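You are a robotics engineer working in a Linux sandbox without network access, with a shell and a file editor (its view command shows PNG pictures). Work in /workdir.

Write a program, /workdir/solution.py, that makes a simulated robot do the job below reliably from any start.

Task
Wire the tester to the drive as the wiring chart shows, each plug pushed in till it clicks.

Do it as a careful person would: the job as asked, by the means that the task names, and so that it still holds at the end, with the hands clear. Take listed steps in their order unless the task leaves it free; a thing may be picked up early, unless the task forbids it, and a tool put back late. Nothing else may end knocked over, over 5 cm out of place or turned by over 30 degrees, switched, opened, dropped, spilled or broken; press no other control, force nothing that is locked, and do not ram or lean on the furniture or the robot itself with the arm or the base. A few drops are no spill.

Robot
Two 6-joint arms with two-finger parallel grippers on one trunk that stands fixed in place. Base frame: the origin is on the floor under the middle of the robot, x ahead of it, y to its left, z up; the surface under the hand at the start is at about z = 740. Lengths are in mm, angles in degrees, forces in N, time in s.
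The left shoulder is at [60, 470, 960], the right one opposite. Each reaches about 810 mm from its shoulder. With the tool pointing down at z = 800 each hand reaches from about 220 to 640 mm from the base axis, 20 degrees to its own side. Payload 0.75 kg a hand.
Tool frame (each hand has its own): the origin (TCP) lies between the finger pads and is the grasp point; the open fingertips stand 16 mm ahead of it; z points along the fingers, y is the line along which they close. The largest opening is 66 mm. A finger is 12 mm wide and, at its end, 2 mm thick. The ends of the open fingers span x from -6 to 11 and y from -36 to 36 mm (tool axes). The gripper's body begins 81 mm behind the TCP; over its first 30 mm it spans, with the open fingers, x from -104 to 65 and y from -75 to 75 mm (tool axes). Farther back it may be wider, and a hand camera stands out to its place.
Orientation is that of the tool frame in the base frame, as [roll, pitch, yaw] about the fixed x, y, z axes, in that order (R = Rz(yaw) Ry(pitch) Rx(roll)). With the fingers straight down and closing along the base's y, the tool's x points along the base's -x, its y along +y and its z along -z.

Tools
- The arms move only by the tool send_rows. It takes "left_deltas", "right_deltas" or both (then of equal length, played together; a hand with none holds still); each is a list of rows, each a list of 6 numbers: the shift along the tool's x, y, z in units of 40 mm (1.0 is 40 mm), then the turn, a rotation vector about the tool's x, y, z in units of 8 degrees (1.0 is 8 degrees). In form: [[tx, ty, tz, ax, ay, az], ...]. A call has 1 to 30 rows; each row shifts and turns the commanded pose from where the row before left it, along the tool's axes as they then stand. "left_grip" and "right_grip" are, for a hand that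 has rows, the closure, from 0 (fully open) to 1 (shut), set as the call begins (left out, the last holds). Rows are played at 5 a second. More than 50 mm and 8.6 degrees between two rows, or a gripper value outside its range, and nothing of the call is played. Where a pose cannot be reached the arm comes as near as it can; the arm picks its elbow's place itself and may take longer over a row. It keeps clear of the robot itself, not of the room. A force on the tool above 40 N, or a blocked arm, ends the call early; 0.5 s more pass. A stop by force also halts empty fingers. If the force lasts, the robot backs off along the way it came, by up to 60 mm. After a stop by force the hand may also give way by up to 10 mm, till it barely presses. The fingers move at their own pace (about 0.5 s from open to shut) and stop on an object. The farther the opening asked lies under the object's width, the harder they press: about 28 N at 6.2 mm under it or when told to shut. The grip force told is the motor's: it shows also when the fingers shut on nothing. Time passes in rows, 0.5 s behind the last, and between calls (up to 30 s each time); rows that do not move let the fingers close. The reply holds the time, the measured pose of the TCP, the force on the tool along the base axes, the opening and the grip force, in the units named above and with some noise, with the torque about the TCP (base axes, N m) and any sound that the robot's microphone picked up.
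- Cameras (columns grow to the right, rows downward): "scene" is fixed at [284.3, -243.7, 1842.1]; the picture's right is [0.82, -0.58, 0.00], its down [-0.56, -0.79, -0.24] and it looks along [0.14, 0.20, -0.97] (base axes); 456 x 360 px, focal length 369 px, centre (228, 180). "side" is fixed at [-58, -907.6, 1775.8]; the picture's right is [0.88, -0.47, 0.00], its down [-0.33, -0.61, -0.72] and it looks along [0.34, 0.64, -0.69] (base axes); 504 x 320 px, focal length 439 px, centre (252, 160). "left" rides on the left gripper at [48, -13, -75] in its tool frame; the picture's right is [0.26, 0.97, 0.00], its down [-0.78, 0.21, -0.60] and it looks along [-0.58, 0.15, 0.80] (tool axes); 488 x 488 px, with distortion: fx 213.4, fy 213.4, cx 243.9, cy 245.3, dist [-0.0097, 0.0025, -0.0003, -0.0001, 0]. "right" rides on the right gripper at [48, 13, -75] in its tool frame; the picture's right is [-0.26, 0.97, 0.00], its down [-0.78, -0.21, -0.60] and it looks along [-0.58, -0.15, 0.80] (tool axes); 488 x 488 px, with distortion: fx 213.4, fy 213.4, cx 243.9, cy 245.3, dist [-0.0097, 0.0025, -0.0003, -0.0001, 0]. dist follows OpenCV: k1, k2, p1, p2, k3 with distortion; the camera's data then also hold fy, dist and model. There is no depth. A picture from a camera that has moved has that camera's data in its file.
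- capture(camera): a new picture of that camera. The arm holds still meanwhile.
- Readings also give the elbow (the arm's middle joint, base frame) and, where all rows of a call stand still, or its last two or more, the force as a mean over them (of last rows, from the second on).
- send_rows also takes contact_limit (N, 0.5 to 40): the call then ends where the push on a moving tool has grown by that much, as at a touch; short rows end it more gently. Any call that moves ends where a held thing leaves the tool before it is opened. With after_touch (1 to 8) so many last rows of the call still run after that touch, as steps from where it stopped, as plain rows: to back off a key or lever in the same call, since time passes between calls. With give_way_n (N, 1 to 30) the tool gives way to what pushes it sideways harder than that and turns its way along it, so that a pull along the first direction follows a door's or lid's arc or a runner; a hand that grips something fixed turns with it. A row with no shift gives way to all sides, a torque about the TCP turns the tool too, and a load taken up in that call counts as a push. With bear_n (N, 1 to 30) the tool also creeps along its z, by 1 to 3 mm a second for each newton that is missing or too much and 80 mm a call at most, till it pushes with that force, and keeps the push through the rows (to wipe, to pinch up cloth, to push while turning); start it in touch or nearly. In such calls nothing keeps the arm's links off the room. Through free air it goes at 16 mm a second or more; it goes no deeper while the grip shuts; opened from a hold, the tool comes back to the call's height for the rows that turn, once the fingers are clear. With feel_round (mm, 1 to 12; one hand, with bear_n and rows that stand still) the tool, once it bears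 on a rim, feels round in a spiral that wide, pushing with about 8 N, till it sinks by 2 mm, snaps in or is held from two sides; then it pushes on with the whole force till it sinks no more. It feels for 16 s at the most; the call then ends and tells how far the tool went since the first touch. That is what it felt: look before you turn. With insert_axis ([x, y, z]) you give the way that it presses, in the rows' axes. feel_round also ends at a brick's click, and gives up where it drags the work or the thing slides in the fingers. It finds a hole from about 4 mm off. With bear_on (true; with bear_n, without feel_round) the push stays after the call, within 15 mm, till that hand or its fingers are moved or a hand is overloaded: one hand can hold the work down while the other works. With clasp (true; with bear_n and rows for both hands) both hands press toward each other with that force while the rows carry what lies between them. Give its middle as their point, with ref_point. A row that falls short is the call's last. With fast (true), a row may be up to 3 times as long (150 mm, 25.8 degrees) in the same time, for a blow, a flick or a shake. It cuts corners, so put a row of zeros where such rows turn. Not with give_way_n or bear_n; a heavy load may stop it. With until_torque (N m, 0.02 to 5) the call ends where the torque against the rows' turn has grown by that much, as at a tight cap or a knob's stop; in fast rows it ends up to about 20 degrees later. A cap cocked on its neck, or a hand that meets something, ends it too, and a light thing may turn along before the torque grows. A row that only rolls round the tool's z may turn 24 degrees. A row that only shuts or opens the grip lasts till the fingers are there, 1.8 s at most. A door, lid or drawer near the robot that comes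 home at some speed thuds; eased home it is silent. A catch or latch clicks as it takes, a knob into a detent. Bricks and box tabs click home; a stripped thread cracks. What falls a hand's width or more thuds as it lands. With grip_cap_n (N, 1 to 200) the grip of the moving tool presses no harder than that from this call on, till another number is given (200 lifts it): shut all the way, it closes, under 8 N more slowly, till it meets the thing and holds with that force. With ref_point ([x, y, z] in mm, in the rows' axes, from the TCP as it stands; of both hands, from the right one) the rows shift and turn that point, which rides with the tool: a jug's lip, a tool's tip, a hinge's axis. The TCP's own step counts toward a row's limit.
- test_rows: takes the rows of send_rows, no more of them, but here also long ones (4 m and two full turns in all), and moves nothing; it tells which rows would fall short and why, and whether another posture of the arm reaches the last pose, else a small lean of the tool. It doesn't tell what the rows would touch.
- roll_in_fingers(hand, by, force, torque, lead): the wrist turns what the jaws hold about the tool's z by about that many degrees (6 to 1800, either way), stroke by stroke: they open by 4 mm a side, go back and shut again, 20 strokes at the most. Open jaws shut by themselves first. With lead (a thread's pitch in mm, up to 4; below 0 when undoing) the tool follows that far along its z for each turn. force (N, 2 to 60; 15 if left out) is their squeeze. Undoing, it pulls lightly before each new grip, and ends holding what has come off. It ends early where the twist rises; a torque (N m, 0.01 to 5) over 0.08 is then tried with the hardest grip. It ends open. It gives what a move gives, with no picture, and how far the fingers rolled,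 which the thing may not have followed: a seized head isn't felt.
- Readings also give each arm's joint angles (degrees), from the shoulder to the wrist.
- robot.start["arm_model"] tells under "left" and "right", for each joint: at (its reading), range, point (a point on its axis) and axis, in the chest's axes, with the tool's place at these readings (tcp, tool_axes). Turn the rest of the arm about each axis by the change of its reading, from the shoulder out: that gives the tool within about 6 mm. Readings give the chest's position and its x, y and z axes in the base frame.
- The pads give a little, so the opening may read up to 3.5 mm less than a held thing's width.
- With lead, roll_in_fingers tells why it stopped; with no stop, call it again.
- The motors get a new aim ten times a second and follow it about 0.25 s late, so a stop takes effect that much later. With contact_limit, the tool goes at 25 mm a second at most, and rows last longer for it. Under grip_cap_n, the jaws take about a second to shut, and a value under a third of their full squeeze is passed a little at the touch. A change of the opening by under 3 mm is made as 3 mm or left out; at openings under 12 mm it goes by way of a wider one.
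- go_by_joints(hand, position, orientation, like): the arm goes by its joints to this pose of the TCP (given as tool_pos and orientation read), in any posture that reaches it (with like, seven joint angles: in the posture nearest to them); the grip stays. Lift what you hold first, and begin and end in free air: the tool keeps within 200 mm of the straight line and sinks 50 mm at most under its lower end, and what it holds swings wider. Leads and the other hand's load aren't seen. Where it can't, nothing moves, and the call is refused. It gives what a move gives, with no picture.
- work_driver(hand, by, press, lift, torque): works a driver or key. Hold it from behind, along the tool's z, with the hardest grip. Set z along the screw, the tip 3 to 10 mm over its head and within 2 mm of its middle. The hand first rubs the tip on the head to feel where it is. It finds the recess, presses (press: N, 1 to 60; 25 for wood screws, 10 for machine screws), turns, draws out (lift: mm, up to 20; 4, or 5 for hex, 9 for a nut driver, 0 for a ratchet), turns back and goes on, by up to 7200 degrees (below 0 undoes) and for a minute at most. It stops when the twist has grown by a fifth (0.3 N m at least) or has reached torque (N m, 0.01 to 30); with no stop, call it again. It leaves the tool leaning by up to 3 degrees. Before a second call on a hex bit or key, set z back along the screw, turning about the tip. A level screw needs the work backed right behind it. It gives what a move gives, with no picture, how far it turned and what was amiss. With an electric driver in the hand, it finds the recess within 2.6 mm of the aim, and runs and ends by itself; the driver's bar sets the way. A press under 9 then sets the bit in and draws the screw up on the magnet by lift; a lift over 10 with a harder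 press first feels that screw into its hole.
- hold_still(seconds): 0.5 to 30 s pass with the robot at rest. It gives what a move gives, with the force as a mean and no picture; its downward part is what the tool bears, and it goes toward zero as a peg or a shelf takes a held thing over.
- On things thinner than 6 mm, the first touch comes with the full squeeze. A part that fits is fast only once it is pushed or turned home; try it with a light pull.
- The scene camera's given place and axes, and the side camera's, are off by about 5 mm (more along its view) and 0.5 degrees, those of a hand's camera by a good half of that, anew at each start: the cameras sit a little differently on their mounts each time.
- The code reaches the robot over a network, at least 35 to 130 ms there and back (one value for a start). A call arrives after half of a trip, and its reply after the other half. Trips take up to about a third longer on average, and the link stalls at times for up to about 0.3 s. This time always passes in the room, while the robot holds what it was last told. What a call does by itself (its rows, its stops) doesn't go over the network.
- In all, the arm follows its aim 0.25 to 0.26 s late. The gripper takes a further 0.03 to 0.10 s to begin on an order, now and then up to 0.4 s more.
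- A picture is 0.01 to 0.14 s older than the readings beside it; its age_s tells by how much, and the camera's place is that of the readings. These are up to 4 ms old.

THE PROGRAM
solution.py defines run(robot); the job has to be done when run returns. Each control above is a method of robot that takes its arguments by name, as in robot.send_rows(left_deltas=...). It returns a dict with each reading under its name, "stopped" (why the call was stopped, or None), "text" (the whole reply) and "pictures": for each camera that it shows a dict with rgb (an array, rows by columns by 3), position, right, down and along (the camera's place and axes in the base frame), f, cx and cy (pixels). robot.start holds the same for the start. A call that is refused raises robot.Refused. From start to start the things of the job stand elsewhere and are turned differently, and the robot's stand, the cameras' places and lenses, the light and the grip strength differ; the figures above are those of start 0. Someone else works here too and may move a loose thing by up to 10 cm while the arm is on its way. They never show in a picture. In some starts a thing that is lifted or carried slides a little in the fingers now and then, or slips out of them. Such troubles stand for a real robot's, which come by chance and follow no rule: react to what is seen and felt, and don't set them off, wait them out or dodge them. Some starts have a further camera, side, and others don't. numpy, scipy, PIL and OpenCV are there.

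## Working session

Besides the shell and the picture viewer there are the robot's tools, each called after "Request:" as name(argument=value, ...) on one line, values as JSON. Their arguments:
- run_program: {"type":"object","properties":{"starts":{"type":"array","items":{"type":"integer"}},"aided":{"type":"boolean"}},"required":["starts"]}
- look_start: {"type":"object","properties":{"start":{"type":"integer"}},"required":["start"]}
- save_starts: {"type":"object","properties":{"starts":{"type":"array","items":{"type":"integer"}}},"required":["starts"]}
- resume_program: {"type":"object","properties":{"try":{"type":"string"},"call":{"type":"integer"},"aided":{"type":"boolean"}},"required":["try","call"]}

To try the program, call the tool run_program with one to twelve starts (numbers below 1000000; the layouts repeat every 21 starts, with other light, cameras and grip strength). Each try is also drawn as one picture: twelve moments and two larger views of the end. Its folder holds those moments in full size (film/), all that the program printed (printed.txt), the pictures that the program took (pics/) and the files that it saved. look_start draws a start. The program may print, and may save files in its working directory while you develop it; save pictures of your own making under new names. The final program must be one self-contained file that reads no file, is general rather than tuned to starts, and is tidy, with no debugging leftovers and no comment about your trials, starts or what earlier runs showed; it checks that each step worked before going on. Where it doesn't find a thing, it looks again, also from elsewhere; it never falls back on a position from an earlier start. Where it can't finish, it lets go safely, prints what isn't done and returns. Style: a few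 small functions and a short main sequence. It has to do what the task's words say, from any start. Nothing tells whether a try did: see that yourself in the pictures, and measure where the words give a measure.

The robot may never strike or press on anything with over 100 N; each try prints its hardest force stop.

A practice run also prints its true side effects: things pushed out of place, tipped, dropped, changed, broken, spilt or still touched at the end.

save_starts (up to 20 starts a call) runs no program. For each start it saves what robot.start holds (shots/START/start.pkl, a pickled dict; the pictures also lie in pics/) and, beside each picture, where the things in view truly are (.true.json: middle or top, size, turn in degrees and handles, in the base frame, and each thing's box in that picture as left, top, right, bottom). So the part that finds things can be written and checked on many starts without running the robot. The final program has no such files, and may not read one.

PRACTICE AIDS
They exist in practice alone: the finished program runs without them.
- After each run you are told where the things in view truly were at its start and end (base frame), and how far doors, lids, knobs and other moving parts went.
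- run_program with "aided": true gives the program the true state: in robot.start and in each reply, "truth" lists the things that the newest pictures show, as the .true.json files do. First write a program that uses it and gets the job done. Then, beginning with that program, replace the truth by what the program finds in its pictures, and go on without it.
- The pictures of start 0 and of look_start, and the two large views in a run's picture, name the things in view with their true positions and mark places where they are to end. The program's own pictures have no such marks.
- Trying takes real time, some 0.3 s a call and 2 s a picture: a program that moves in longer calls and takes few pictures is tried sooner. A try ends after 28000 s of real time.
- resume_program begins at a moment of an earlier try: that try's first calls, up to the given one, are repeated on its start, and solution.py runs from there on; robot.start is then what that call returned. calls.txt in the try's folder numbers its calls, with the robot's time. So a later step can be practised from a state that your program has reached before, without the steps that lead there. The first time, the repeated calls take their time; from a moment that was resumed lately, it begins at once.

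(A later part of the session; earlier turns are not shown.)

```bash
cd /workdir && cat src/g_plan.py src/h_work.py
```

```text
# ---------------------------------------------------------------- planning

# Leans of the hand: its tilt toward the tip of the plug and its roll round the plug.
LEANS = list(itertools.product((0, 6, 13, 20, 28, 36), (0, -12, 12, -24, 24, -36, 36, -45, 45)))
OPENING = 24.0
# The gripper's body in the tool frame (from, to): rail, motor and camera.
BODY = [((-22, -77, -102), (22, 77, -73)), ((-118, -40, -130), (-60, 40, -95)), ((22, -35, -100), (65, 35, -73))]

Way = collections.namedtuple('Way', 'cost arm tilt roll bite to_plugs')
# A job without a seating only moves the plug to a better place; without a taking, it is drawn there by its lead.
Job = collections.namedtuple('Job', 'cost plug socket taking seating')


@functools.cache
def hand_points():
    """Points on the outside of the gripper, in the tool frame."""
    z = np.arange(16, -75, -6)
    front, back, _, outer = (np.interp(z, FINGER[:, 0], column) for column in FINGER.T[1:])
    fingers = [np.c_[x, side * (OPENING / 2 + outer), z] for x in np.linspace(front, back, 4) for side in (-1, 1)]
    body = [list(itertools.product(*np.linspace(low, high, 9).T[:2], (low[2], high[2]))) for low, high in BODY]
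    return np.vstack(fingers + body)


def is_lying(thing, bench):
    return thing[2, 3] < bench.table + SOCKET_HEIGHT - 15


def grip_pose(thing, bench, tilt, roll, radius=LYING):
    """The tool's pose round a plug or a lead, with the fingertips as deep as the table would let them."""
    lean, side = np.radians([tilt, abs(roll) * is_lying(thing, bench)])
    depth = ((radius - (radius + 2.5) * np.sin(side)) / np.cos(side) - 9 * np.sin(lean)) / np.cos(lean)
    return thing @ hand_pose((0, 0, 0), 0, tilt, roll) @ frame((0, 0, min(depth, 6.0) - 16))


def in_fingers(plug):
    """A plug's pose in the tool frame once the fingers have centred it."""
    return frame(plug[:3, 3] * [1, 0, 1], turn([0, np.degrees(np.arctan2(-plug[2, 0], plug[0, 0])), 0]))


def bite_of(hold):
    """How far the middle of the pads' end reaches past the axis of what they hold."""
    return -place(np.linalg.inv(hold), (4, 0, 16))[2]


def nearness_cost(gap, wary=5.0):
    return np.where(gap > 1.5, (wary / np.maximum(gap, 1.5)) ** 2, np.inf)


def posture_cost(arm, pose):
    """Grows as the arm, at this pose, nears a joint's limit, a singular posture or the robot's trunk."""
    yaw = np.degrees(np.arctan2(-pose[0, 1], pose[1, 1]))
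    joints = arm.joints_for(pose, arm.zero + [0, 0, 0, 0, -30, arm.sign * yaw])
    if joints is None or joints[4] < 0:
        return np.inf
    as_read, jacobian = arm.forward(joints)
    margin = min((joints - arm.limits[:, 0]).min(), (arm.limits[:, 1] - joints).min())
    ease = np.linalg.svd(jacobian / np.c_[[np.radians(300)] * 3 + [1] * 3], compute_uv=False)[-1]
    if margin < 1 or ease < 0.07:
        return np.inf
    to_trunk = place(as_read, hand_points())[:, 0].min() - TRUNK_X - 2
    return 2 / margin + (0.14 / ease) ** 2 + nearness_cost(to_trunk, 5) + 2 * np.clip(1.5 - to_trunk / 20, 0, 1)


def ways(arm, bench, thing, retreat, radius=LYING):
    """The ways in which an arm can hold a thing at this pose and move by retreat clear of the housings."""
    for tilt, roll in LEANS:
        pose = grip_pose(thing, bench, tilt, roll, radius)
        bite = bite_of(in_fingers(np.linalg.inv(pose) @ thing))
        if bite < radius / 5:
            continue
        to_housings, to_plugs = bench.gaps(np.vstack([place(pose, hand_points()) + shift for shift in retreat]))
        cost = nearness_cost(to_housings) + ((tilt - 13) / 25) ** 2
        if cost < np.inf:
            cost += posture_cost(arm, pose)
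        if cost < np.inf:
            yield Way(cost, arm, tilt, roll, bite, to_plugs)


def taking_ways(arms, bench, thing, socket, radius=LYING):
    """The ways to take a thing up. After failures with this socket, chance has a say in their costs."""
    found = [way for arm in arms for way in ways(arm, bench, thing, np.outer(range(0, 70, 12), UP), radius)]
    chance = bench.dice.uniform(0, min(2 * bench.misses[socket], 6), len(found))
    return [way._replace(cost=way.cost + (way.roll / 15) ** 2 + luck) for way, luck in zip(found, chance)]


@functools.cache
def seating_ways(arm, bench, socket):
    pose = bench.sockets[socket]
    found = ways(arm, bench, plug_at(pose, -SEATED), [0, -20 * pose[:3, 0]])
    return [way._replace(cost=way.cost + (way.roll / 28) ** 2) for way in found]


def cost_of(way, occupied):
    return way.cost + nearness_cost(way.to_plugs[occupied]).sum()


def possible_jobs(plug, socket, takings, bench, occupied):
    """The ways to get a plug on toward a socket while those other sockets are occupied."""
    occupied = occupied & (np.arange(len(occupied)) != socket)
    seatings = [(cost_of(way, occupied), way) for arm in dict.fromkeys(way.arm for way in takings) for way in seating_ways(arm, bench, socket)]
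    later = 5 + min([cost for cost, _ in seatings] + [5])
    jobs = [Job(0 if bench.failures_at(plug) % 3 == 2 else 25, plug, socket, None, None)] * int(is_lying(plug, bench))
    for taking in takings:
        cost = cost_of(taking, occupied)
        jobs.append(Job(cost + later, plug, socket, taking, None))
        jobs += [Job(cost + more, plug, socket, taking, way) for more, way in seatings
                 if way.arm is taking.arm and way.tilt == taking.tilt and taking.bite > 2.4]
    return sorted((job for job in jobs if job.cost < np.inf), key=lambda job: job.cost)


def next_job(arms, bench, pictures):
    """Of the plugs in view, the job that is easy and stands least in the way of the others, or None."""
    pairs = [(plug, socket) for socket, plug in bench.stuck.items()]
    for lead in range(len(bench.colours)):
        sockets = bench.open_sockets(lead)
        plugs = loose_plugs(pictures, lead, bench) if len(sockets) else []
        pairs += zip(plugs, sockets) if len(plugs) == len(sockets) else []
    bench.loose = [plug for plug, _ in pairs]
    tasks = [(plug, socket, taking_ways(arms, bench, plug, socket), bench) for plug, socket in pairs]

    def from_sockets(plug):
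        return min(np.linalg.norm((plug - socket)[:3, 3]) for socket in bench.sockets)

    def burden(job):
        occupied = bench.occupied()
        occupied[job.socket] = job.seating is not None
        others = [jobs[0].cost if (jobs := possible_jobs(*task, occupied)) else 25 for task in tasks if task[1] != job.socket]
        return sum(others) + 1.1 * job.cost + from_sockets(job.plug) / 200 + 2 * bench.misses[job.socket]

    candidates = []
    for task in tasks:
        jobs = possible_jobs(*task, bench.occupied())
        candidates += jobs[:1] + [job for job in jobs if job.seating is None and from_sockets(job.plug) < 100][:1]
    return min(candidates, key=burden, default=None)


# ---------------------------------------------------------------- handling

CARRY = 85.0      # how high the hand is over the table when it carries a plug
MIDDLE_X = 340.0  # halfway between the robot and the sockets
AIMS = [(0, 0), (0, 1.5), (0, -1.5), (0, 3), (0, -3), (2, 0), (-2, 0)]  # left and up of the socket's middle
MOST_LAG = 6.3    # a joint that lags further counts as blocked


def holds_plug(arm):
    return 12.0 < arm.width < 15.2


def lower_and_shut(arm, pose, aside):
    """Lower the open fingers to a pose, a little aside of it if something stops them, and shut them."""
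    for shift in (0, 3, -3):
        goal = frame(shift * aside) @ pose
        if all(arm.move(raised(goal, height), rest=2) for height in (10, 3, 0)) and (arm.pose() - goal)[2, 3] < 3:
            return arm.grip(0)
        trace('short', arm, goal)  #DBG
        arm.move(raised(goal, 16))
    return False


def draw_back(arm, socket):
    """Draw the plug straight back from a socket. Returns whether it came."""
    start = arm.pose()
    arm.move(frame(-25 * socket[:3, 0]) @ start, step=6)
    return (start - arm.pose())[:3, 3] @ socket[:3, 0] > 16


def take(job, bench):
    """Look at the plug from the side and from close above, and grip it. Returns its pose in the tool frame, or None."""
    arm, plug, colour, patches = job.taking.arm, job.plug, bench.colour(job.socket), []

    def above(height):
        return raised(grip_pose(plug, bench, job.taking.tilt, job.taking.roll), height)

    def sighted(spread, *goals):
        nonlocal plug
        if not arm.move(*goals, rest=3, grip=OPENING):
            return False
        patches.append(Patch(arm.look(), plug[:3, 3], colour))
        plug = fit_plug(patches, plug, spread)
        trace('hover', plug, patches[-1].match(plug), job, bench)  #DBG
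        return patches[-1].shows(plug)

    aside = plug[:3, 1] * np.sign(plug[:2, 1] @ [MIDDLE_X - plug[0, 3], 20 * arm.sign])
    off_table = 0 if is_black(colour) else 1  # a black plug's outline runs into its shadow
    if not (sighted([5, 5, 0, 0, 0, 8], frame(65 * aside) @ above(150), frame(65 * aside) @ above(70))
            and sighted([3, 3, off_table, 0, 2 * off_table, 5], above(66), above(24))
            and lower_and_shut(arm, above(0), aside)):
        return None
    hold = in_fingers(np.linalg.inv(arm.pose()) @ plug)
    trace('grip', np.linalg.inv(arm.pose()) @ plug, arm, above(0))  #DBG
    free = holds_plug(arm) and (is_lying(plug, bench) or draw_back(arm, bench.sockets[job.socket]))
    return hold if free else None


def carry(arm, bench, goal):
    """Lift the plug, bring it clear of the robot and the panels, and then over the tool pose goal."""
    start, height = arm.pose(), bench.table + CARRY
    x, y, _ = 0.85 * start[:3, 3] + 0.15 * goal[:3, 3]
    clear = frame((np.clip(x, TRUNK_X + 110, bench.sockets[2][0, 3] - 90), y, height), start[:3, :3])
    lifted, over = (raised(pose, height - pose[2, 3]) for pose in (start, goal))
    return arm.move(lifted, clear, over, step=22) and holds_plug(arm)


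def push_home(arm, hold, aim):
    """Push harder and harder while the tip follows the socket's line, till it clicks; then take the load off."""
    command, axis, clicked = arm.joints + arm.trail * FRICTION, aim[:3, 0], False
    for force in range(4, 25, 2):
        tip = place(arm.pose() @ hold, (TIP, 0, 0))
        depth = (tip - aim[:3, 3]) @ axis
        astray = tip - aim[:3, 3] - depth * axis
        joints = arm.joints_for(plug_at(frame(tip, aim[:3, :3]), -0.5) @ np.linalg.inv(hold), arm.joints)
        if clicked or joints is None or np.linalg.norm(astray) > 4 or (force > 8 and depth < 2.5) or depth > SEATED + 2:
            break
        strain = arm.strain(tip, force * axis - 2 * astray * (depth > 2.5))
        sideways = arm.strain(tip, np.cross(UP, axis))
        strain -= sideways * (strain[0] - np.clip(strain[0], -MOST_LAG, MOST_LAG)) / sideways[0]
        before, command = command, joints + arm.trail * FRICTION + strain
        done = arm.send([before, command], 3)
        clicked = arm.heard('snap', 'click')
        trace('push', force, arm, hold, aim)  #DBG
        if not done:
            return clicked
    arm.send(np.linspace(command, arm.joints, 4), 2)
    arm.trail = np.zeros(6)
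    return clicked


def seat(job, bench, hold):
    """Line the plug up with its socket by sight and push it home; after a miss, try beside that place.

    Returns whether it clicked, and the plug's pose in the tool frame; None for that where it can't be carried off.
    """
    arm, socket = job.taking.arm, bench.sockets[job.socket]

    def before(aim, gap):
        return plug_at(aim, gap) @ np.linalg.inv(hold)

    roll = frame(rotation=turn([job.seating.roll, 0, 0]))
    arrived = carry(arm, bench, before(socket @ roll, 50))
    for aside in AIMS:
        if not (arrived and arm.move(before(socket @ roll, 30), rest=3) and holds_plug(arm)):
            break
        picture = arm.look()
        patch = Patch(picture, place(arm.pose(), hold[:3, 3]), bench.colour(job.socket))
        seen = np.linalg.inv(arm.pose()) @ fit_plug([patch], arm.pose() @ hold, [2, 0.5, 0.5, 0, 1, 0.3])
        mouth = sight_socket(picture, socket[:3, 3], socket[:3, 0], 0.4)
        trace('sight', hold, seen, patch.match(arm.pose() @ seen), mouth, socket, job)  #DBG
        hold = seen
        if bite_of(hold) < 1 or patch.match(arm.pose() @ hold) < 0.6:
            break
        aim = frame(socket[:3, 3] if mouth is None else mouth, socket[:3, :3]) @ frame((0, *aside)) @ roll
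        for gap in (16, 9, 4, 1, -2):
            arm.move(before(aim, gap), rest=2)
            trace('touch', gap, arm, hold, aim)  #DBG
        if push_home(arm, hold, aim):
            return True, None
        if not (holds_plug(arm) and draw_back(arm, socket)):
            return False, None
    return False, hold


def put_down(job, bench, hold):
    """Lay the plug on a free spot before its socket."""
    arm, socket = job.taking.arm, bench.sockets[job.socket]
    outward = turn((45 if job.socket < 5 else -45) * UP)
    spots = [socket @ frame((-back, aside, LYING + 1.5 - SOCKET_HEIGHT), outward)
             for back in (130, 170, 210) for aside in (-60, 0, 60)]

    def cost(spot):
        crowding = sum(50 / (np.linalg.norm((spot - plug)[:3, 3]) + 5) for plug in bench.loose + bench.failures)
        return posture_cost(arm, spot @ np.linalg.inv(hold)) + crowding

    goal = min(spots, key=cost) @ np.linalg.inv(hold)
    return carry(arm, bench, goal) and arm.move(goal, step=15, rest=2)


def let_go(arm):
    """Open the fingers a little, draw the hand up and back, and park it."""
    arm.grip(OPENING)
    clear = arm.pose() @ frame((0, 0, -25))
    arm.move(clear, raised(clear, 60), step=15) or arm.move(raised(arm.pose(), 85), step=15)
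    arm.move(frame((np.clip(MIDDLE_X - arm.pose()[0, 3], -30, 60), 0, 70)) @ arm.pose(), rest=0)
    park(arm)


def lead_behind(job, arms, bench):
    """Look at a plug from close by. Returns poses along its lead; none if the plug isn't there."""
    arm, colour = arms[0] if job.plug[1, 3] > MIRROR_Y else arms[1], bench.colour(job.socket)
    x, y, _ = place(job.plug, (-70, 0, 0))
    for picture in tour(arm, [hand_pose(((x + MIDDLE_X) / 2 + 20, y, bench.table + 160), 0, -15)]):
        patch = Patch(picture, job.plug[:3, 3], colour)
        plug = fit_plug([patch], job.plug, [4, 4, 0, 0, 0, 8])
        if patch.shows(plug) and patch.match(plug) > 0.55:
            return follow_lead(picture, plug, colour)
    return []


def draw_by_lead(job, arms, bench):
    """Take hold of the lead behind a plug that can't be gripped where it lies, and draw it into the open."""
    options = [(cost_of(way, bench.occupied()) + k / 3, way, spot) for k, spot in enumerate(lead_behind(job, arms, bench))
               for way in taking_ways(arms, bench, spot, job.socket, LEAD_RADIUS)]
    cost, way, spot = min(options, key=lambda option: option[0], default=(np.inf, None, None))
    trace('lead', options, cost, way, spot)  #DBG
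    if cost == np.inf:
        return False
    arm, pose = way.arm, grip_pose(spot, bench, way.tilt, way.roll, LEAD_RADIUS)
    goal = frame(-50 * spot[:3, 0] + (100 if job.plug[0, 3] < MIDDLE_X else -60, 0, 0)) @ pose
    drawn = (arm.move(raised(pose, 150), raised(pose, 24), grip=OPENING) and lower_and_shut(arm, pose, spot[:3, 1])
             and 1.5 < arm.width < 6 and arm.move(raised(pose, 35), raised(goal, 35), raised(goal, 8), step=12))
    trace('drawn', arm, drawn)  #DBG
    let_go(arm)
    return drawn


def do_job(job, arms, bench):
    """Returns whether the job went as planned."""
    if job.taking is None:
        return draw_by_lead(job, arms, bench)
    arm, hold, seated = job.taking.arm, take(job, bench), False
    if hold is not None and job.seating is not None and bite_of(hold) > 1.2:
        seated, hold = seat(job, bench, hold)
    moved = hold is not None and holds_plug(arm) and put_down(job, bench, hold)
    let_go(arm)
    bench.filled[job.socket] = seated
    return seated if job.seating else moved


# ---------------------------------------------------------------- main sequence

def look_round(arm, bench, shift):
    """Pictures of this arm's half of the table, and of its row of sockets from above."""
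    over_sockets = [hand_pose(place(bench.sockets[k], (20, 0, 125))) for k in ((3, 1) if arm.sign > 0 else (6, 8))]
    return tour(arm, mirrored(arm, TOP_VIEWS, shift) + over_sockets)


def run(robot):
    arms = [Arm(robot, 'left'), Arm(robot, 'right')]
    bench = survey(arms)
    if bench is None:
        print("Not done: the sockets or the wiring chart couldn't be made out, so no plug is in.")
        return
    for shift in ELSEWHERE * 9:
        pictures = [picture for arm in arms for picture in look_round(arm, bench, shift)]
        check_sockets(pictures, bench, any(arm.popped for arm in arms))
        if bench.filled.all():
            break
        job = next_job(arms, bench, pictures)
        trace('job', job, bench)  #DBG
        if job is not None and not do_job(job, arms, bench):
            bench.failures.append(job.plug)
            bench.misses[job.socket] += 1
    for socket in np.flatnonzero(~bench.filled):
        print(f"Not done: socket {socket % 5 + 1} from the left on the {('tester', 'drive')[socket // 5]} has no plug.")
```

```bash
cd /workdir && cat exp/dbg.py off.py build && cat exp/plan_sim.py exp/bad.py && ls runs | tail -12 && cat src/d_chart.py
```

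```text
import pickle, time, traceback
np.set_printoptions(precision=1, suppress=True, linewidth=200)
DBG=dict(log=[],notes=[],lines=[],t0=time.time())
NAMES=['orange','green','black','yellow','purple']
def say(*a):
    l=' '.join(str(x) for x in a); DBG['lines'].append(l); open('trace.txt','a').write(l+'\n')
class Rec:
    def __init__(s, robot): s.r=robot; s.start=robot.start; s.Refused=robot.Refused
    def __getattr__(s,name):
        f=getattr(s.r,name)
        def g(**k):
            r=f(**k); DBG['log'].append((name,k,r))
            ex=[l for l in r['text'].split('\n') if l.startswith(('heard','stopped'))]
            if ex and ex!=['heard: snap']: say('   !! call',len(DBG['log']),' | '.join(ex)[:170])
            return r
        return g
def ang(P): return np.degrees([np.arctan2(P[1,0],P[0,0]),-np.arcsin(P[2,0])])
def hl(H): return np.array([H[0,3],H[2,3],np.degrees(np.arctan2(H[2,0],-H[0,0]))])
def tru(lead,near):
    for n,k,r in DBG['log'][::-1]:
        if n=='capture':
            T=[t for t in r.get('truth') or [] if t['name']==NAMES[lead]+' plug']
            if not T: return ''
            t=min(T,key=lambda t:np.linalg.norm(np.array(t['centre'])-near)); return f"true-est {np.array(t['centre'])-near} tilt {t['tilt']}"
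def trace(tag,*a):
    n=len(DBG['log'])
    if tag=='job':
        j,b=a; DBG['bench']=b
        if j is None: say('no job',b.filled*1); return
        w=lambda w: w and (w.arm.side,w.tilt,w.roll)
        say(f'JOB call {n} {NAMES[b.leads[j.socket]]} s{j.socket} cost {j.cost:.1f}',w(j.taking),w(j.seating),'at',j.plug[:3,3],ang(j.plug),'loose',len(b.loose))
        DBG['notes'].append((n,tag,j._replace(taking=w(j.taking),seating=w(j.seating)),b.filled.copy()))
    elif tag=='lead':
        sp,c,w,s=a; say('  lead',len(sp),c,w and (w.arm.side,w.roll),None if s is None else s[:3,3]); DBG['notes'].append((n,tag,s))
    elif tag=='short': say('  short',(a[0].pose()-a[1])[:3,3])
    elif tag=='check':
        s,home,P,ps,there,b=a; d=(P-home)[:3,3]
        DBG['notes'].append((n,tag,s,bool(b.filled[s]),there,d,[p.match(P) for p in ps],[p.share[p.near(P,0)].mean() if p.near(P,0).any() else 0 for p in ps]))
        if there!=b.filled[s] or (there and abs(d[0])>2.5): say('  check',s,'filled',b.filled[s],'there',there,d,np.round([p.match(P) for p in ps],2).tolist())
    elif tag=='drawn': say('  drawn',a[1],a[0].width)
    elif tag=='hover':
        P,m,j,b=a; say('  hover',P[:3,3]-j.plug[:3,3],'h%.1f'%(P[2,3]-b.table),ang(P),'%.2f'%m,tru(b.leads[j.socket],place(P,(3.5,0,0)))); DBG['notes'].append((n,tag,P,m))
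    elif tag=='grip':
        H,arm,T=a; say('  grip w',arm.width,arm.reply[arm.side+'_finger_force'],'hold',hl(H),'y%.1f'%H[1,3],'err',(arm.pose()-T)[:3,3]); DBG['notes'].append((n,tag,H,arm.joints))
    elif tag=='sight':
        H,S,m,mouth,so,j=a; say('  sight hold',hl(S)-hl(H),'y%.1f'%S[1,3],'%.2f'%m,'mouth',None if mouth is None else mouth-so[:3,3],tru(DBG['bench'].leads[j.socket],place(j.taking.arm.pose()@S,(3.5,0,0)))); DBG['notes'].append((n,tag,H,S,m,mouth))
    elif tag in('touch','push'):
        f,arm,H,aim=a; t=(place(arm.pose()@H,(TIP,0,0))-aim[:3,3]); DBG['notes'].append((n,tag,f,arm.joints,H,aim))
        F=np.array(arm.reply.get(arm.side+'_mean force',arm.reply[arm.side+'_ft_force']))
        if tag=='touch':
            DBG['t']=([] if f==16 else DBG['t'])+[t]; DBG['p']=[]
            if f==-2: say('  touch',*DBG['t'][2:])
        else:
            DBG['p'].append('%d:%.1f'%(f,t[0])); DBG['last']=(t,F)
_push=push_home
def push_home(*a):
    r=_push(*a); say('   push',r,*DBG['p'],*DBG.get('last',())); return r
_survey=survey
def survey(arms):
    DBG['arms']=arms; b=_survey(arms)
    if b is not None:
        say('survey calls',len(DBG['log']),'real %.0f'%(time.time()-DBG['t0']),b.leads,b.sockets[0][:3,3],b.sockets[9][:3,3])
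        DBG['cal']=dict(err=[a.errors for a in arms],mount=[a.mount for a in arms],bench=__import__('copy').deepcopy(b.__dict__),calls=len(DBG['log']))
    return b
_run=run
def run(robot):
    try: _run(Rec(robot))
    except Exception: say(traceback.format_exc()); print(traceback.format_exc()[-600:])
    finally:
        pickle.dump(dict(start=robot.start,log=DBG['log'],notes=[(n[0],n[1],tuple(n[2]),n[3]) if n[1]=='job' else n for n in DBG['notes']],cal=DBG.get('cal')),open('log.pkl','wb'))
        L=DBG['lines']; print('filled',int(DBG['bench'].filled.sum()) if 'bench' in DBG else 0,'jobs',sum(l.startswith('JOB') for l in L),'pushes',sum(l.startswith('   push') for l in L),'ok',sum(l.startswith('   push True') for l in L),'events',sum('!!' in l for l in L),'real %.0f'%(time.time()-DBG['t0']))
import sys,pickle,glob,time,json,numpy as np
from tools import *
G={}
def loadsrc():
    src=''.join(open(f).read() for f in sorted(glob.glob('/workdir/src/*.py')))
    open('/tmp/allsrc.py','w').write(src); exec(compile(src,'/tmp/allsrc.py','exec'),G); return G
globals().update({k:v for k,v in loadsrc().items() if not k.startswith('__')})
np.set_printoptions(precision=2,suppress=True,linewidth=180)
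class R_: pass
def replay(run):
    D=pickle.load(open(f'/workdir/runs/{run}/log.pkl','rb')); r=R_(); r.start=D['start']
    arms=[Arm(r,s) for s in ('left','right')]; pics=[]
    for n,(name,k,rep) in enumerate(D['log']):
        if name=='capture':
            c=k['camera']
            if c in('left','right'):
                p=Picture(arms[c=='right'],rep['pictures'][c]); p.call=n; p.truth=rep.get('truth'); pics.append(p)
        elif 'left_tool_pos' in rep:
            for a in arms: a.read(rep)
    return arms,pics,D
def truth(s):
    T={}
    for f in glob.glob(f'/workdir/shots/{s}/pics/*.true.json'):
        for t in json.load(open(f))['things']:
            if 'plug' in t['name']: T[(t['name'].split()[0],t['centre'][1]>-50)]=np.array(t['centre'])
    return T
def surveyed(run):
    arms,pics,D=replay(run); C=D['notes'][0]
    for a,e,m in zip(arms,C["err"],C["mount"]): a.errors,a.mount=e,m
    return arms,pics,D,C
SURV={1:'016_start1',**{s:f'017_start{s}' for s in (0,2,3,4,5,6,7,8,9,10)}}
def showpatch(picture,centre,colour,plug=None,size=200):
    P=Patch(picture,centre,colour); px=picture.project(P.eye+100*P.rays).round().astype(int)
    c=picture.project(centre).round().astype(int); h=int(50/P.pixel)+1
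    def crop(im): 
        im=np.pad(im,((h,h),(h,h))+((0,0),)*(im.ndim-2))[c[1]:c[1]+2*h+1,c[0]:c[0]+2*h+1]
        return cv2.resize(im,(size,size),interpolation=cv2.INTER_NEAREST)
    S=np.zeros(picture.grey.shape+(3,))+[0,0,90]; S[px[:,1],px[:,0]]=P.share[:,None]*255
    if plug is not None: S[px[:,1],px[:,0],0]=P.expected(plug)[0]*255
    return np.vstack([crop(picture.rgb),crop(S)]).astype(np.uint8)
yw=lambda P: np.degrees(np.arctan2(P[1,0],P[0,0]))
names=['orange','green','black','yellow','purple']
def full(run):
    arms,pics,D=replay(run); C=D['cal']
    for a,e,m in zip(arms,C['err'],C['mount']): a.errors,a.mount=e,m
    b=Bench.__new__(Bench); b.__dict__.update(C['bench']); b.filled=np.zeros(10,bool); b.failures=[]
    return arms,pics,D,b
class Pic0:
    def __init__(s,d): s.d=d; s.rgb=d['rgb']; s.matrix=d['K']; s.grey=s.rgb[...,0]
    def camera(s): return s.d['cam']
    def clear(s,m=1): return s.d['clear']
    project=Picture.project; rays=Picture.rays
pit=lambda P:-np.degrees(np.arcsin(P[2,0]))
def draw(p,P,raw=None):
    z=unit(P[:3,3]-p.eye); x=unit(P[:3,0]-z*(z@P[:3,0])); y=np.cross(z,x); dist=np.linalg.norm(P[:3,3]-p.eye)
    uv=np.c_[p.rays@x,p.rays@y]/(p.rays@z)[:,None]*dist
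    im=np.zeros((170,330,3),np.uint8)+np.uint8([0,0,80]); e=p.expected(P)
    for (u,v),a,b in zip(uv,p.share,e):
        cv2.circle(im,(int(180+u*5),int(85+v*5)),3,(int(255*b),int(255*a),int(255*a)),-1)
    return im
def sample0(self,image,points):
    pixels=self.project(points).astype(np.float32)
    return cv2.remap(image.astype(np.float32),pixels,None,cv2.INTER_LINEAR),cv2.remap(cv2.erode(self.d['clear'],np.ones((3,3)),borderValue=0),pixels,None,cv2.INTER_NEAREST)>0
Pic0.sample=sample0
def mkbench(d):
    b=Bench.__new__(Bench); b.__dict__.update(d); b.failures=[]; return b
def tr(truth,lead,near):
    T=[t for t in truth or [] if t['name']==names[lead]+' plug']
    return min(T,key=lambda t:np.linalg.norm(np.array(t['centre'])-near)) if T else None
#!/bin/bash
cd /workdir
if [ "$1" = final ]; then cat src/*.py | grep -v '#DBG' > solution.py; else cat src/*.py exp/dbg.py > solution.py; fi
python3 -m py_compile solution.py && wc -l solution.py
from off import *
SC=pickle.load(open('scene.pkl','rb'))
for s in map(int,sys.argv[1:]):
    arms,pics,D,C=surveyed(SURV[s]); t0=time.time()
    bench=Bench(SC[s]['rows'],SC[s]['cols'],np.array([0,1,2,3,4,2,0,4,1,3]))
    P={}; CO={}
    for f in glob.glob(f'/workdir/shots/{s}/pics/*.true.json'):
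        for t in json.load(open(f))['things']:
            if 'lead' in t['name']: CO[names.index(t['name'].split()[0])]=np.array(t['corners'])
            if 'plug' in t['name']: P.setdefault(names.index(t['name'].split()[0]),{})[tuple(t['centre'])]=t['yaw']
    loose={}
    for k,v in P.items():
        loose[k]=[]
        for n,(c,y) in enumerate(sorted(v.items(),key=lambda kv:-kv[0][1])):
            e=min(CO[k],key=lambda e:np.linalg.norm(e-c)); yaw=np.degrees(np.arctan2(c[1]-e[1],c[0]-e[0])); loose[k].append(frame([c[0],c[1],bench.table+LYING],turn(yaw*UP))@frame([-5.2,0,0]))
    G['loose_plugs']=lambda pics,lead,b: loose[lead]
    cache={}; tw=taking_ways
    def ctw(arms,b,plug,so):
        k=plug.tobytes()
        if k not in cache: cache[k]=tw(arms,b,plug,so)
        return cache[k]
    G['taking_ways']=ctw
    o=[]
    while True:
        job=next_job(arms,bench,[])
        if job is None: break
        lead=bench.leads[job.socket]
        if job.seating: bench.filled[job.socket]=True; loose[lead]=[p for p in loose[lead] if p is not job.plug]
        else: loose[lead]=[bench.sockets[job.socket]@frame((-170,0,LYING-44),turn((45 if job.socket<5 else -45)*UP)) if p is job.plug else p for p in loose[lead]]
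        if len(o)>20: break
        t=job.taking
        o.append(f'TOW{job.socket}' if t is None else f'{t.arm.side[0]}{job.socket}:{job.cost:.0f}({t.tilt},{t.roll},{job.seating.roll if job.seating else "RELAY"})')
    print(s,'%.0fs'%(time.time()-t0),*o)
import sys,re,glob
# print the jobs that did not go straight to a click
for run in sys.argv[1:]:
  for d in sorted(glob.glob(f'/workdir/runs/{run}*/trace.txt')):
    T=open(d).read(); print('==',d.split('/')[3])
    for j in re.split(r'\n(?=JOB)',T)[1:]:
        relay=re.search(r"\) None at",j)
        if '!!' in j or 'push False' in j or 'short' in j or 'check' in j or 'no job' in j or ('push True' not in j and not (relay and 'grip w 1' in j)):
            j=re.sub(r"'|true-est|loose \d+|JOB call |stopped in row \d+|\(the readings.*|; the commanded.*",'',j); j=re.sub(r'\n  touch[^\n]*','',j); j=re.sub(r' +',' ',j).replace('[ ','[').replace(' ]',']')
            j=re.sub(r'push True.*','push True',j); j=re.sub(r'(sight.*mouth (None|\[.*?\])).*',r'\1',j); j=re.sub(r'(hover.*\] \d\.\d\d) \[.*\] tilt',r'\1 t',j)
            print(j.replace('\n',' |').strip()[:900])
021_start6
021_start9
022_start12
022_start20
022_start24
022_start29
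022_start30
022_start31
022_start32
022_start37
022_start39
022_start40


# ---------------------------------------------------------------- wiring chart

def chart_plane(points, behind):
    """Middle and normal of the leaning plane behind the sockets that holds the most feature points."""
    offset = points - behind
    points = points[(offset[:, 0] > 120) & (offset[:, 0] < 500) & (abs(offset[:, 1]) < 450) & (offset[:, 2] > -20)]
    best = np.zeros(len(points), bool)
    for trio in points[np.random.default_rng(0).integers(len(points), size=(1500, 3))]:
        normal = np.cross(trio[1] - trio[0], trio[2] - trio[0])
        size = np.linalg.norm(normal)
        if abs(normal[0]) > 0.7 * size > 0:
            best = max(best, abs((points - trio[0]) @ normal) < 3 * size, key=np.sum)
    middle = points[best].mean(0)
    normal = np.linalg.svd(points[best] - middle, full_matrices=False)[2][2]
    return middle, normal * np.sign(normal[0])


def flat_view(pictures, points, shade):
    """The pictures blended on a sheet, near ones counting most; each is scaled so that this percentile is 1."""
    total, weights = 0, 1e-30
    for picture in pictures:
        flat, seen = picture.sample(picture.rgb, points)
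        if seen.mean() > 0.2:
            weight = seen[..., None] * np.linalg.norm(points - picture.camera()[:3, 3], axis=2, keepdims=True) ** -8
            total, weights = total + weight * flat / np.percentile(flat[seen], shade, axis=0), weights + weight
    return np.where(weights > 1e-29, total / weights, 1.0).astype(np.float32)


def word(ink):
    """The lettering in a strip, stretched to a fixed size, as a unit vector."""
    parts, _ = ndimage.label(ink > 0.45 * np.percentile(ink, 97))
    cut = np.r_[parts[0], parts[-1], parts[:, 0], parts[:, -1], 0]
    down, across = np.nonzero(~np.isin(parts, cut))
    if len(down) < 20:
        return np.zeros(64 * 16)
    crop = cv2.resize(ink[down.min():down.max() + 1, across.min():across.max() + 1], (64, 16), interpolation=cv2.INTER_AREA)
    crop = cv2.GaussianBlur(crop, (0, 0), 1.0)
    return unit((crop - crop.mean()).ravel())


def chart_rows(pictures, middle, normal):
    """Each row of the chart from the top down: the lead's colour and the words at its two ends."""
    right = unit(np.cross(normal, UP))
    flat = flat_view(pictures, sheet(middle, right, np.cross(normal, right), 560, 460, 1.0), 75)
    paper = cv2.morphologyEx(flat, cv2.MORPH_CLOSE, np.ones((35, 35)))
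    ink = 1 - (flat / cv2.blur(paper, (15, 15))).min(2)
    bars, _ = ndimage.label(cv2.morphologyEx(ink, cv2.MORPH_OPEN, np.ones((3, 61))) > 0.3)
    rows = []
    for number, (high, wide) in enumerate(ndimage.find_objects(bars), 1):
        y, left, right = (high.start + high.stop) // 2, wide.start, wide.stop
        if 130 < right - left < 260 and high.stop - high.start < 25 and 85 < left < right < 500 and 25 < y < 435:
            colour = np.median(flat[y - 1:y + 2, left:right], axis=(0, 1)) / np.median(paper[y, left:right], axis=0)
            rows.append((colour, word(ink[y - 24:y + 24, left - 85:left - 3]), word(ink[y - 24:y + 24, right + 3:right + 125])))
    return rows


def label(pictures, socket, inward):
    """The word above a socket."""
    near = [p for p in pictures if unit(socket - p.camera()[:3, 3]) @ inward > 0.6]
    points = sheet(socket + 23 * UP, np.cross(inward, UP), -UP, 42, 18, 0.25)
    return word(flat_view(near, points, 30).mean(2) - 1)


def read_chart(pictures, chart, rows):
    """The leads' colours and the lead for each socket, or None if a word can't be made out."""
    lines = chart_rows([p for p in pictures if p.camera()[2, 3] > rows[0][0, 2] + 150], *chart)
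    if len(lines) != len(rows[0]):
        return None
    colours, *words = (np.array(column) for column in zip(*lines))
    leads = []
    for row, ends in zip(rows, words):
        likeness = np.array([label(pictures, socket, inward_of(row)) for socket in row]) @ ends.T
        sockets, own = linear_sum_assignment(-likeness)
        if likeness[sockets, own].min() < 0.5:
            return None
        leads += list(own)
    return colours, np.array(leads)
```

```bash
cd /workdir && cp -r src old/src022 && grep -h "^JOB" runs/022_start12/trace.txt | cut -c1-150 | sed "s/'//g" && python3 exp/bad.py 022_start40 | cut -c1-330 | head -12
```

```text
JOB call 100 yellow s9 cost 1.1 (right, 13, 0) (right, 13, 0) at [ 467.9 -401.4  751.8] [-89.5  -0. ] loose 10
JOB call 145 green s8 cost 0.7 (right, 13, 0) (right, 13, 0) at [ 379.  -288.   751.8] [-94.9  -0. ] loose 9
JOB call 187 green s1 cost 0.8 (left, 20, 0) (left, 20, 0) at [417.7 229.9 751.8] [85.9 -0. ] loose 6
JOB call 233 orange s6 cost 0.6 (right, 13, 0) (right, 13, 0) at [ 447.8 -511.8  751.8] [-95.6  -0. ] loose 7
JOB call 279 yellow s3 cost 1.4 (left, 20, 0) (left, 20, -12) at [446.4 186.  751.8] [92.2 -0. ] loose 6
JOB call 323 orange s0 cost 2.3 (left, 13, -12) (left, 13, 0) at [485.8  87.4 751.8] [83.7 -0. ] loose 5
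JOB call 364 green s8 cost 1.1 (right, 20, 0) (right, 20, 0) at [ 476.6 -281.   751.8] [-36.4  -0. ] loose 6
JOB call 409 black s5 cost 0.9 (right, 13, 0) (right, 13, 0) at [ 335.1 -473.9  751.8] [-84.7  -0. ] loose 5
JOB call 454 black s2 cost 1.2 (left, 20, 0) (left, 20, 0) at [295.7 120.9 751.8] [92. -0.] loose 4
JOB call 500 purple s7 cost 1.3 (right, 20, 0) (right, 20, 0) at [ 269.9 -266.1  751.8] [-115.8   -0. ] loose 3
JOB call 543 purple s4 cost 2.2 (left, 28, 0) (left, 28, -12) at [340.7 256.  751.8] [93.7 -0. ] loose 2
JOB call 588 orange s0 cost 2.4 (left, 20, -12) (left, 20, 0) at [502.3 176.7 751.8] [31.8 -0. ] loose 1
JOB call 614 orange s0 cost 3.3 (left, 13, -12) (left, 13, 0) at [502.4 176.5 751.8] [32.4 -0. ] loose 1
== 022_start40
336 orange s6 cost 0.7 (right, 13, 0) (right, 13, 0) at [344.4 -383.4 751.4] [-88.9 -0.]  | hover [-0.4 -0.7 0.] h7.4 [-88.7 -0.] 0.99 t 90 | hover [0.6 -1.8 -2.6] h4.8 [-88.7 -0.7] 0.99 t 90 | grip w 13.7 32.7 hold [-0.8 10. 12.8] y-2.6 err [2.6 0.6 -0.6] | sight hold [-0.7 -0.2 -0.8] y0.1 0.98 mouth [0. 0.3 -0.4] | push True |
477 black s2 cost 3.6 (left, 13, 24) (left, 13, 0) at [237.3 315.4 751.4] [87. -0.]  | hover [3.4 -0.6 0.] h7.4 [82.1 -0.] 0.87 t 90 | hover [1.3 -0.6 0.] h7.4 [86.7 -0.] 0.80 t 90 | grip w 13.3 33.6 hold [1.5 13.3 13.2] y-1.3 err [-1.3 1.7 -0.] | sight hold [-0.7 0.4 -0.2] y-0.5 0.85 mouth [0. 0.1 -0.2] | push True | check 0 fi
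527 black s5 cost 15.0 (right, 0, -36) None at [186.2 -278.2 751.4] [-97.7 -0.]  | hover [1.4 -2. 0.] h7.4 [-95.3 -0.] 0.63 t 91 | hover [-1.9 -2.2 0.] h7.4 [-96.1 -0.] 0.51 t 91 | short [10.2 0.2 66.5] | short [6.8 0.9 66.3] | short [12.6 0.1 66.4] | check 0 filled True there True [-9.7 4.2 1.2] [0.97] | check 1 filled True the
565 black s5 cost 25.0 None None at [459.7 72.9 751.4] [-0.4 -0.]  | lead 0 inf None None | check 0 filled True there True [-2.5 1.7 0.5] [0.98] | check 1 filled True there True [-2.5 2. 0.1] [0.98] | check 2 filled True there True [-2.9 2.3 -0.3] [0.82] | check 3 filled True there True [-2.5 2.1 -0.7] [0.99]
588 black s5 cost 19.8 (right, 0, -36) None at [184.1 -279.2 751.4] [-95.9 -0.]  | hover [2.8 -1.7 0.] h7.4 [-91.5 -0.] 0.55 t 91 | hover [1.4 -1.2 0.] h7.4 [-90.8 -0.] 0.56 t 91 | short [8.8 -1.8 65.7] | short [5.6 -1.7 65.7] | short [11.3 -2.4 65.7]
628 black s5 cost 25.0 None None at [515.7 -52.1 751.4] [177.8 -0.]  | lead 0 inf None None | check 0 filled True there True [-5.9 2.8 0.8] [0.98] | check 1 filled True there True [-5.8 4.1 0.3] [0.98] | check 2 filled True there False [-6.1 5.6 -0.7] [0.78] | check 3 filled True there True [-5.9 6.5 -2.1] [0.99] | check 4 fille
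649 black s5 cost 0.0 None None at [186.5 -279. 751.4] [-96.9 -0.]  | lead 0 inf None None | check 0 filled True there True [-8.1 3.6 1.] [0.97] | check 1 filled True there True [-8. 5.5 0.4] [0.97] | check 2 filled True there False [-7.3 6.8 -1.1] [0.7] | check 3 filled True there False [-8. 8.8 -2.9] [0.99] | check 4 filled Tr
670 black s5 cost 22.1 (right, 0, -36) None at [184.7 -280.6 751.4] [-97.6 -0.]  | hover [3.5 -0.7 0.] h7.4 [-94.7 -0.] 0.68 t 91 | hover [0. 0.3 0.] h7.4 [-94.3 -0.] 0.53 t 91 | short [9.7 -1.9 66.8] | short [6.7 -1.4 66.7] | short [12.1 -2.4 66.7] | check 0 filled True there True [-5.2 2.5 0.6] [0.98] | check 1 filled True the
750 black s5 cost 13.5 (right, 0, 36) None at [633.6 -417.2 751.4] [-14.4 -0.]  | hover [0.2 0.2 0.] h7.4 [-37. -0.] -0.00 [-458.6 132.2 -3.4] tilt 91 | check 0 filled True there True [-8.6 3.9 1.1] [0.97] | check 1 filled True there True [-8.5 6. 0.4] [0.97] | check 2 filled True there False [-7.2 6. -1.3] [0.47] | check 3 fill
774 black s5 cost 25.0 None None at [469.1 71.8 751.4] [-0.6 -0.]  | lead 0 inf None None | check 2 filled True there True [-2.7 2.2 -0.3] [0.81]
797 black s5 cost 17.8 (right, 0, -36) None at [184.4 -279.2 751.4] [-97.3 -0.]  | hover [2.9 -1.5 0.] h7.4 [-93. -0.] 0.61 t 91 | hover [0.2 -0.9 0.] h7.4 [-95. -0.] 0.50 t 91 | short [9. -0.7 67.4] | short [6.1 -0.2 67.3] | short [11.8 -1.2 67.6]
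```

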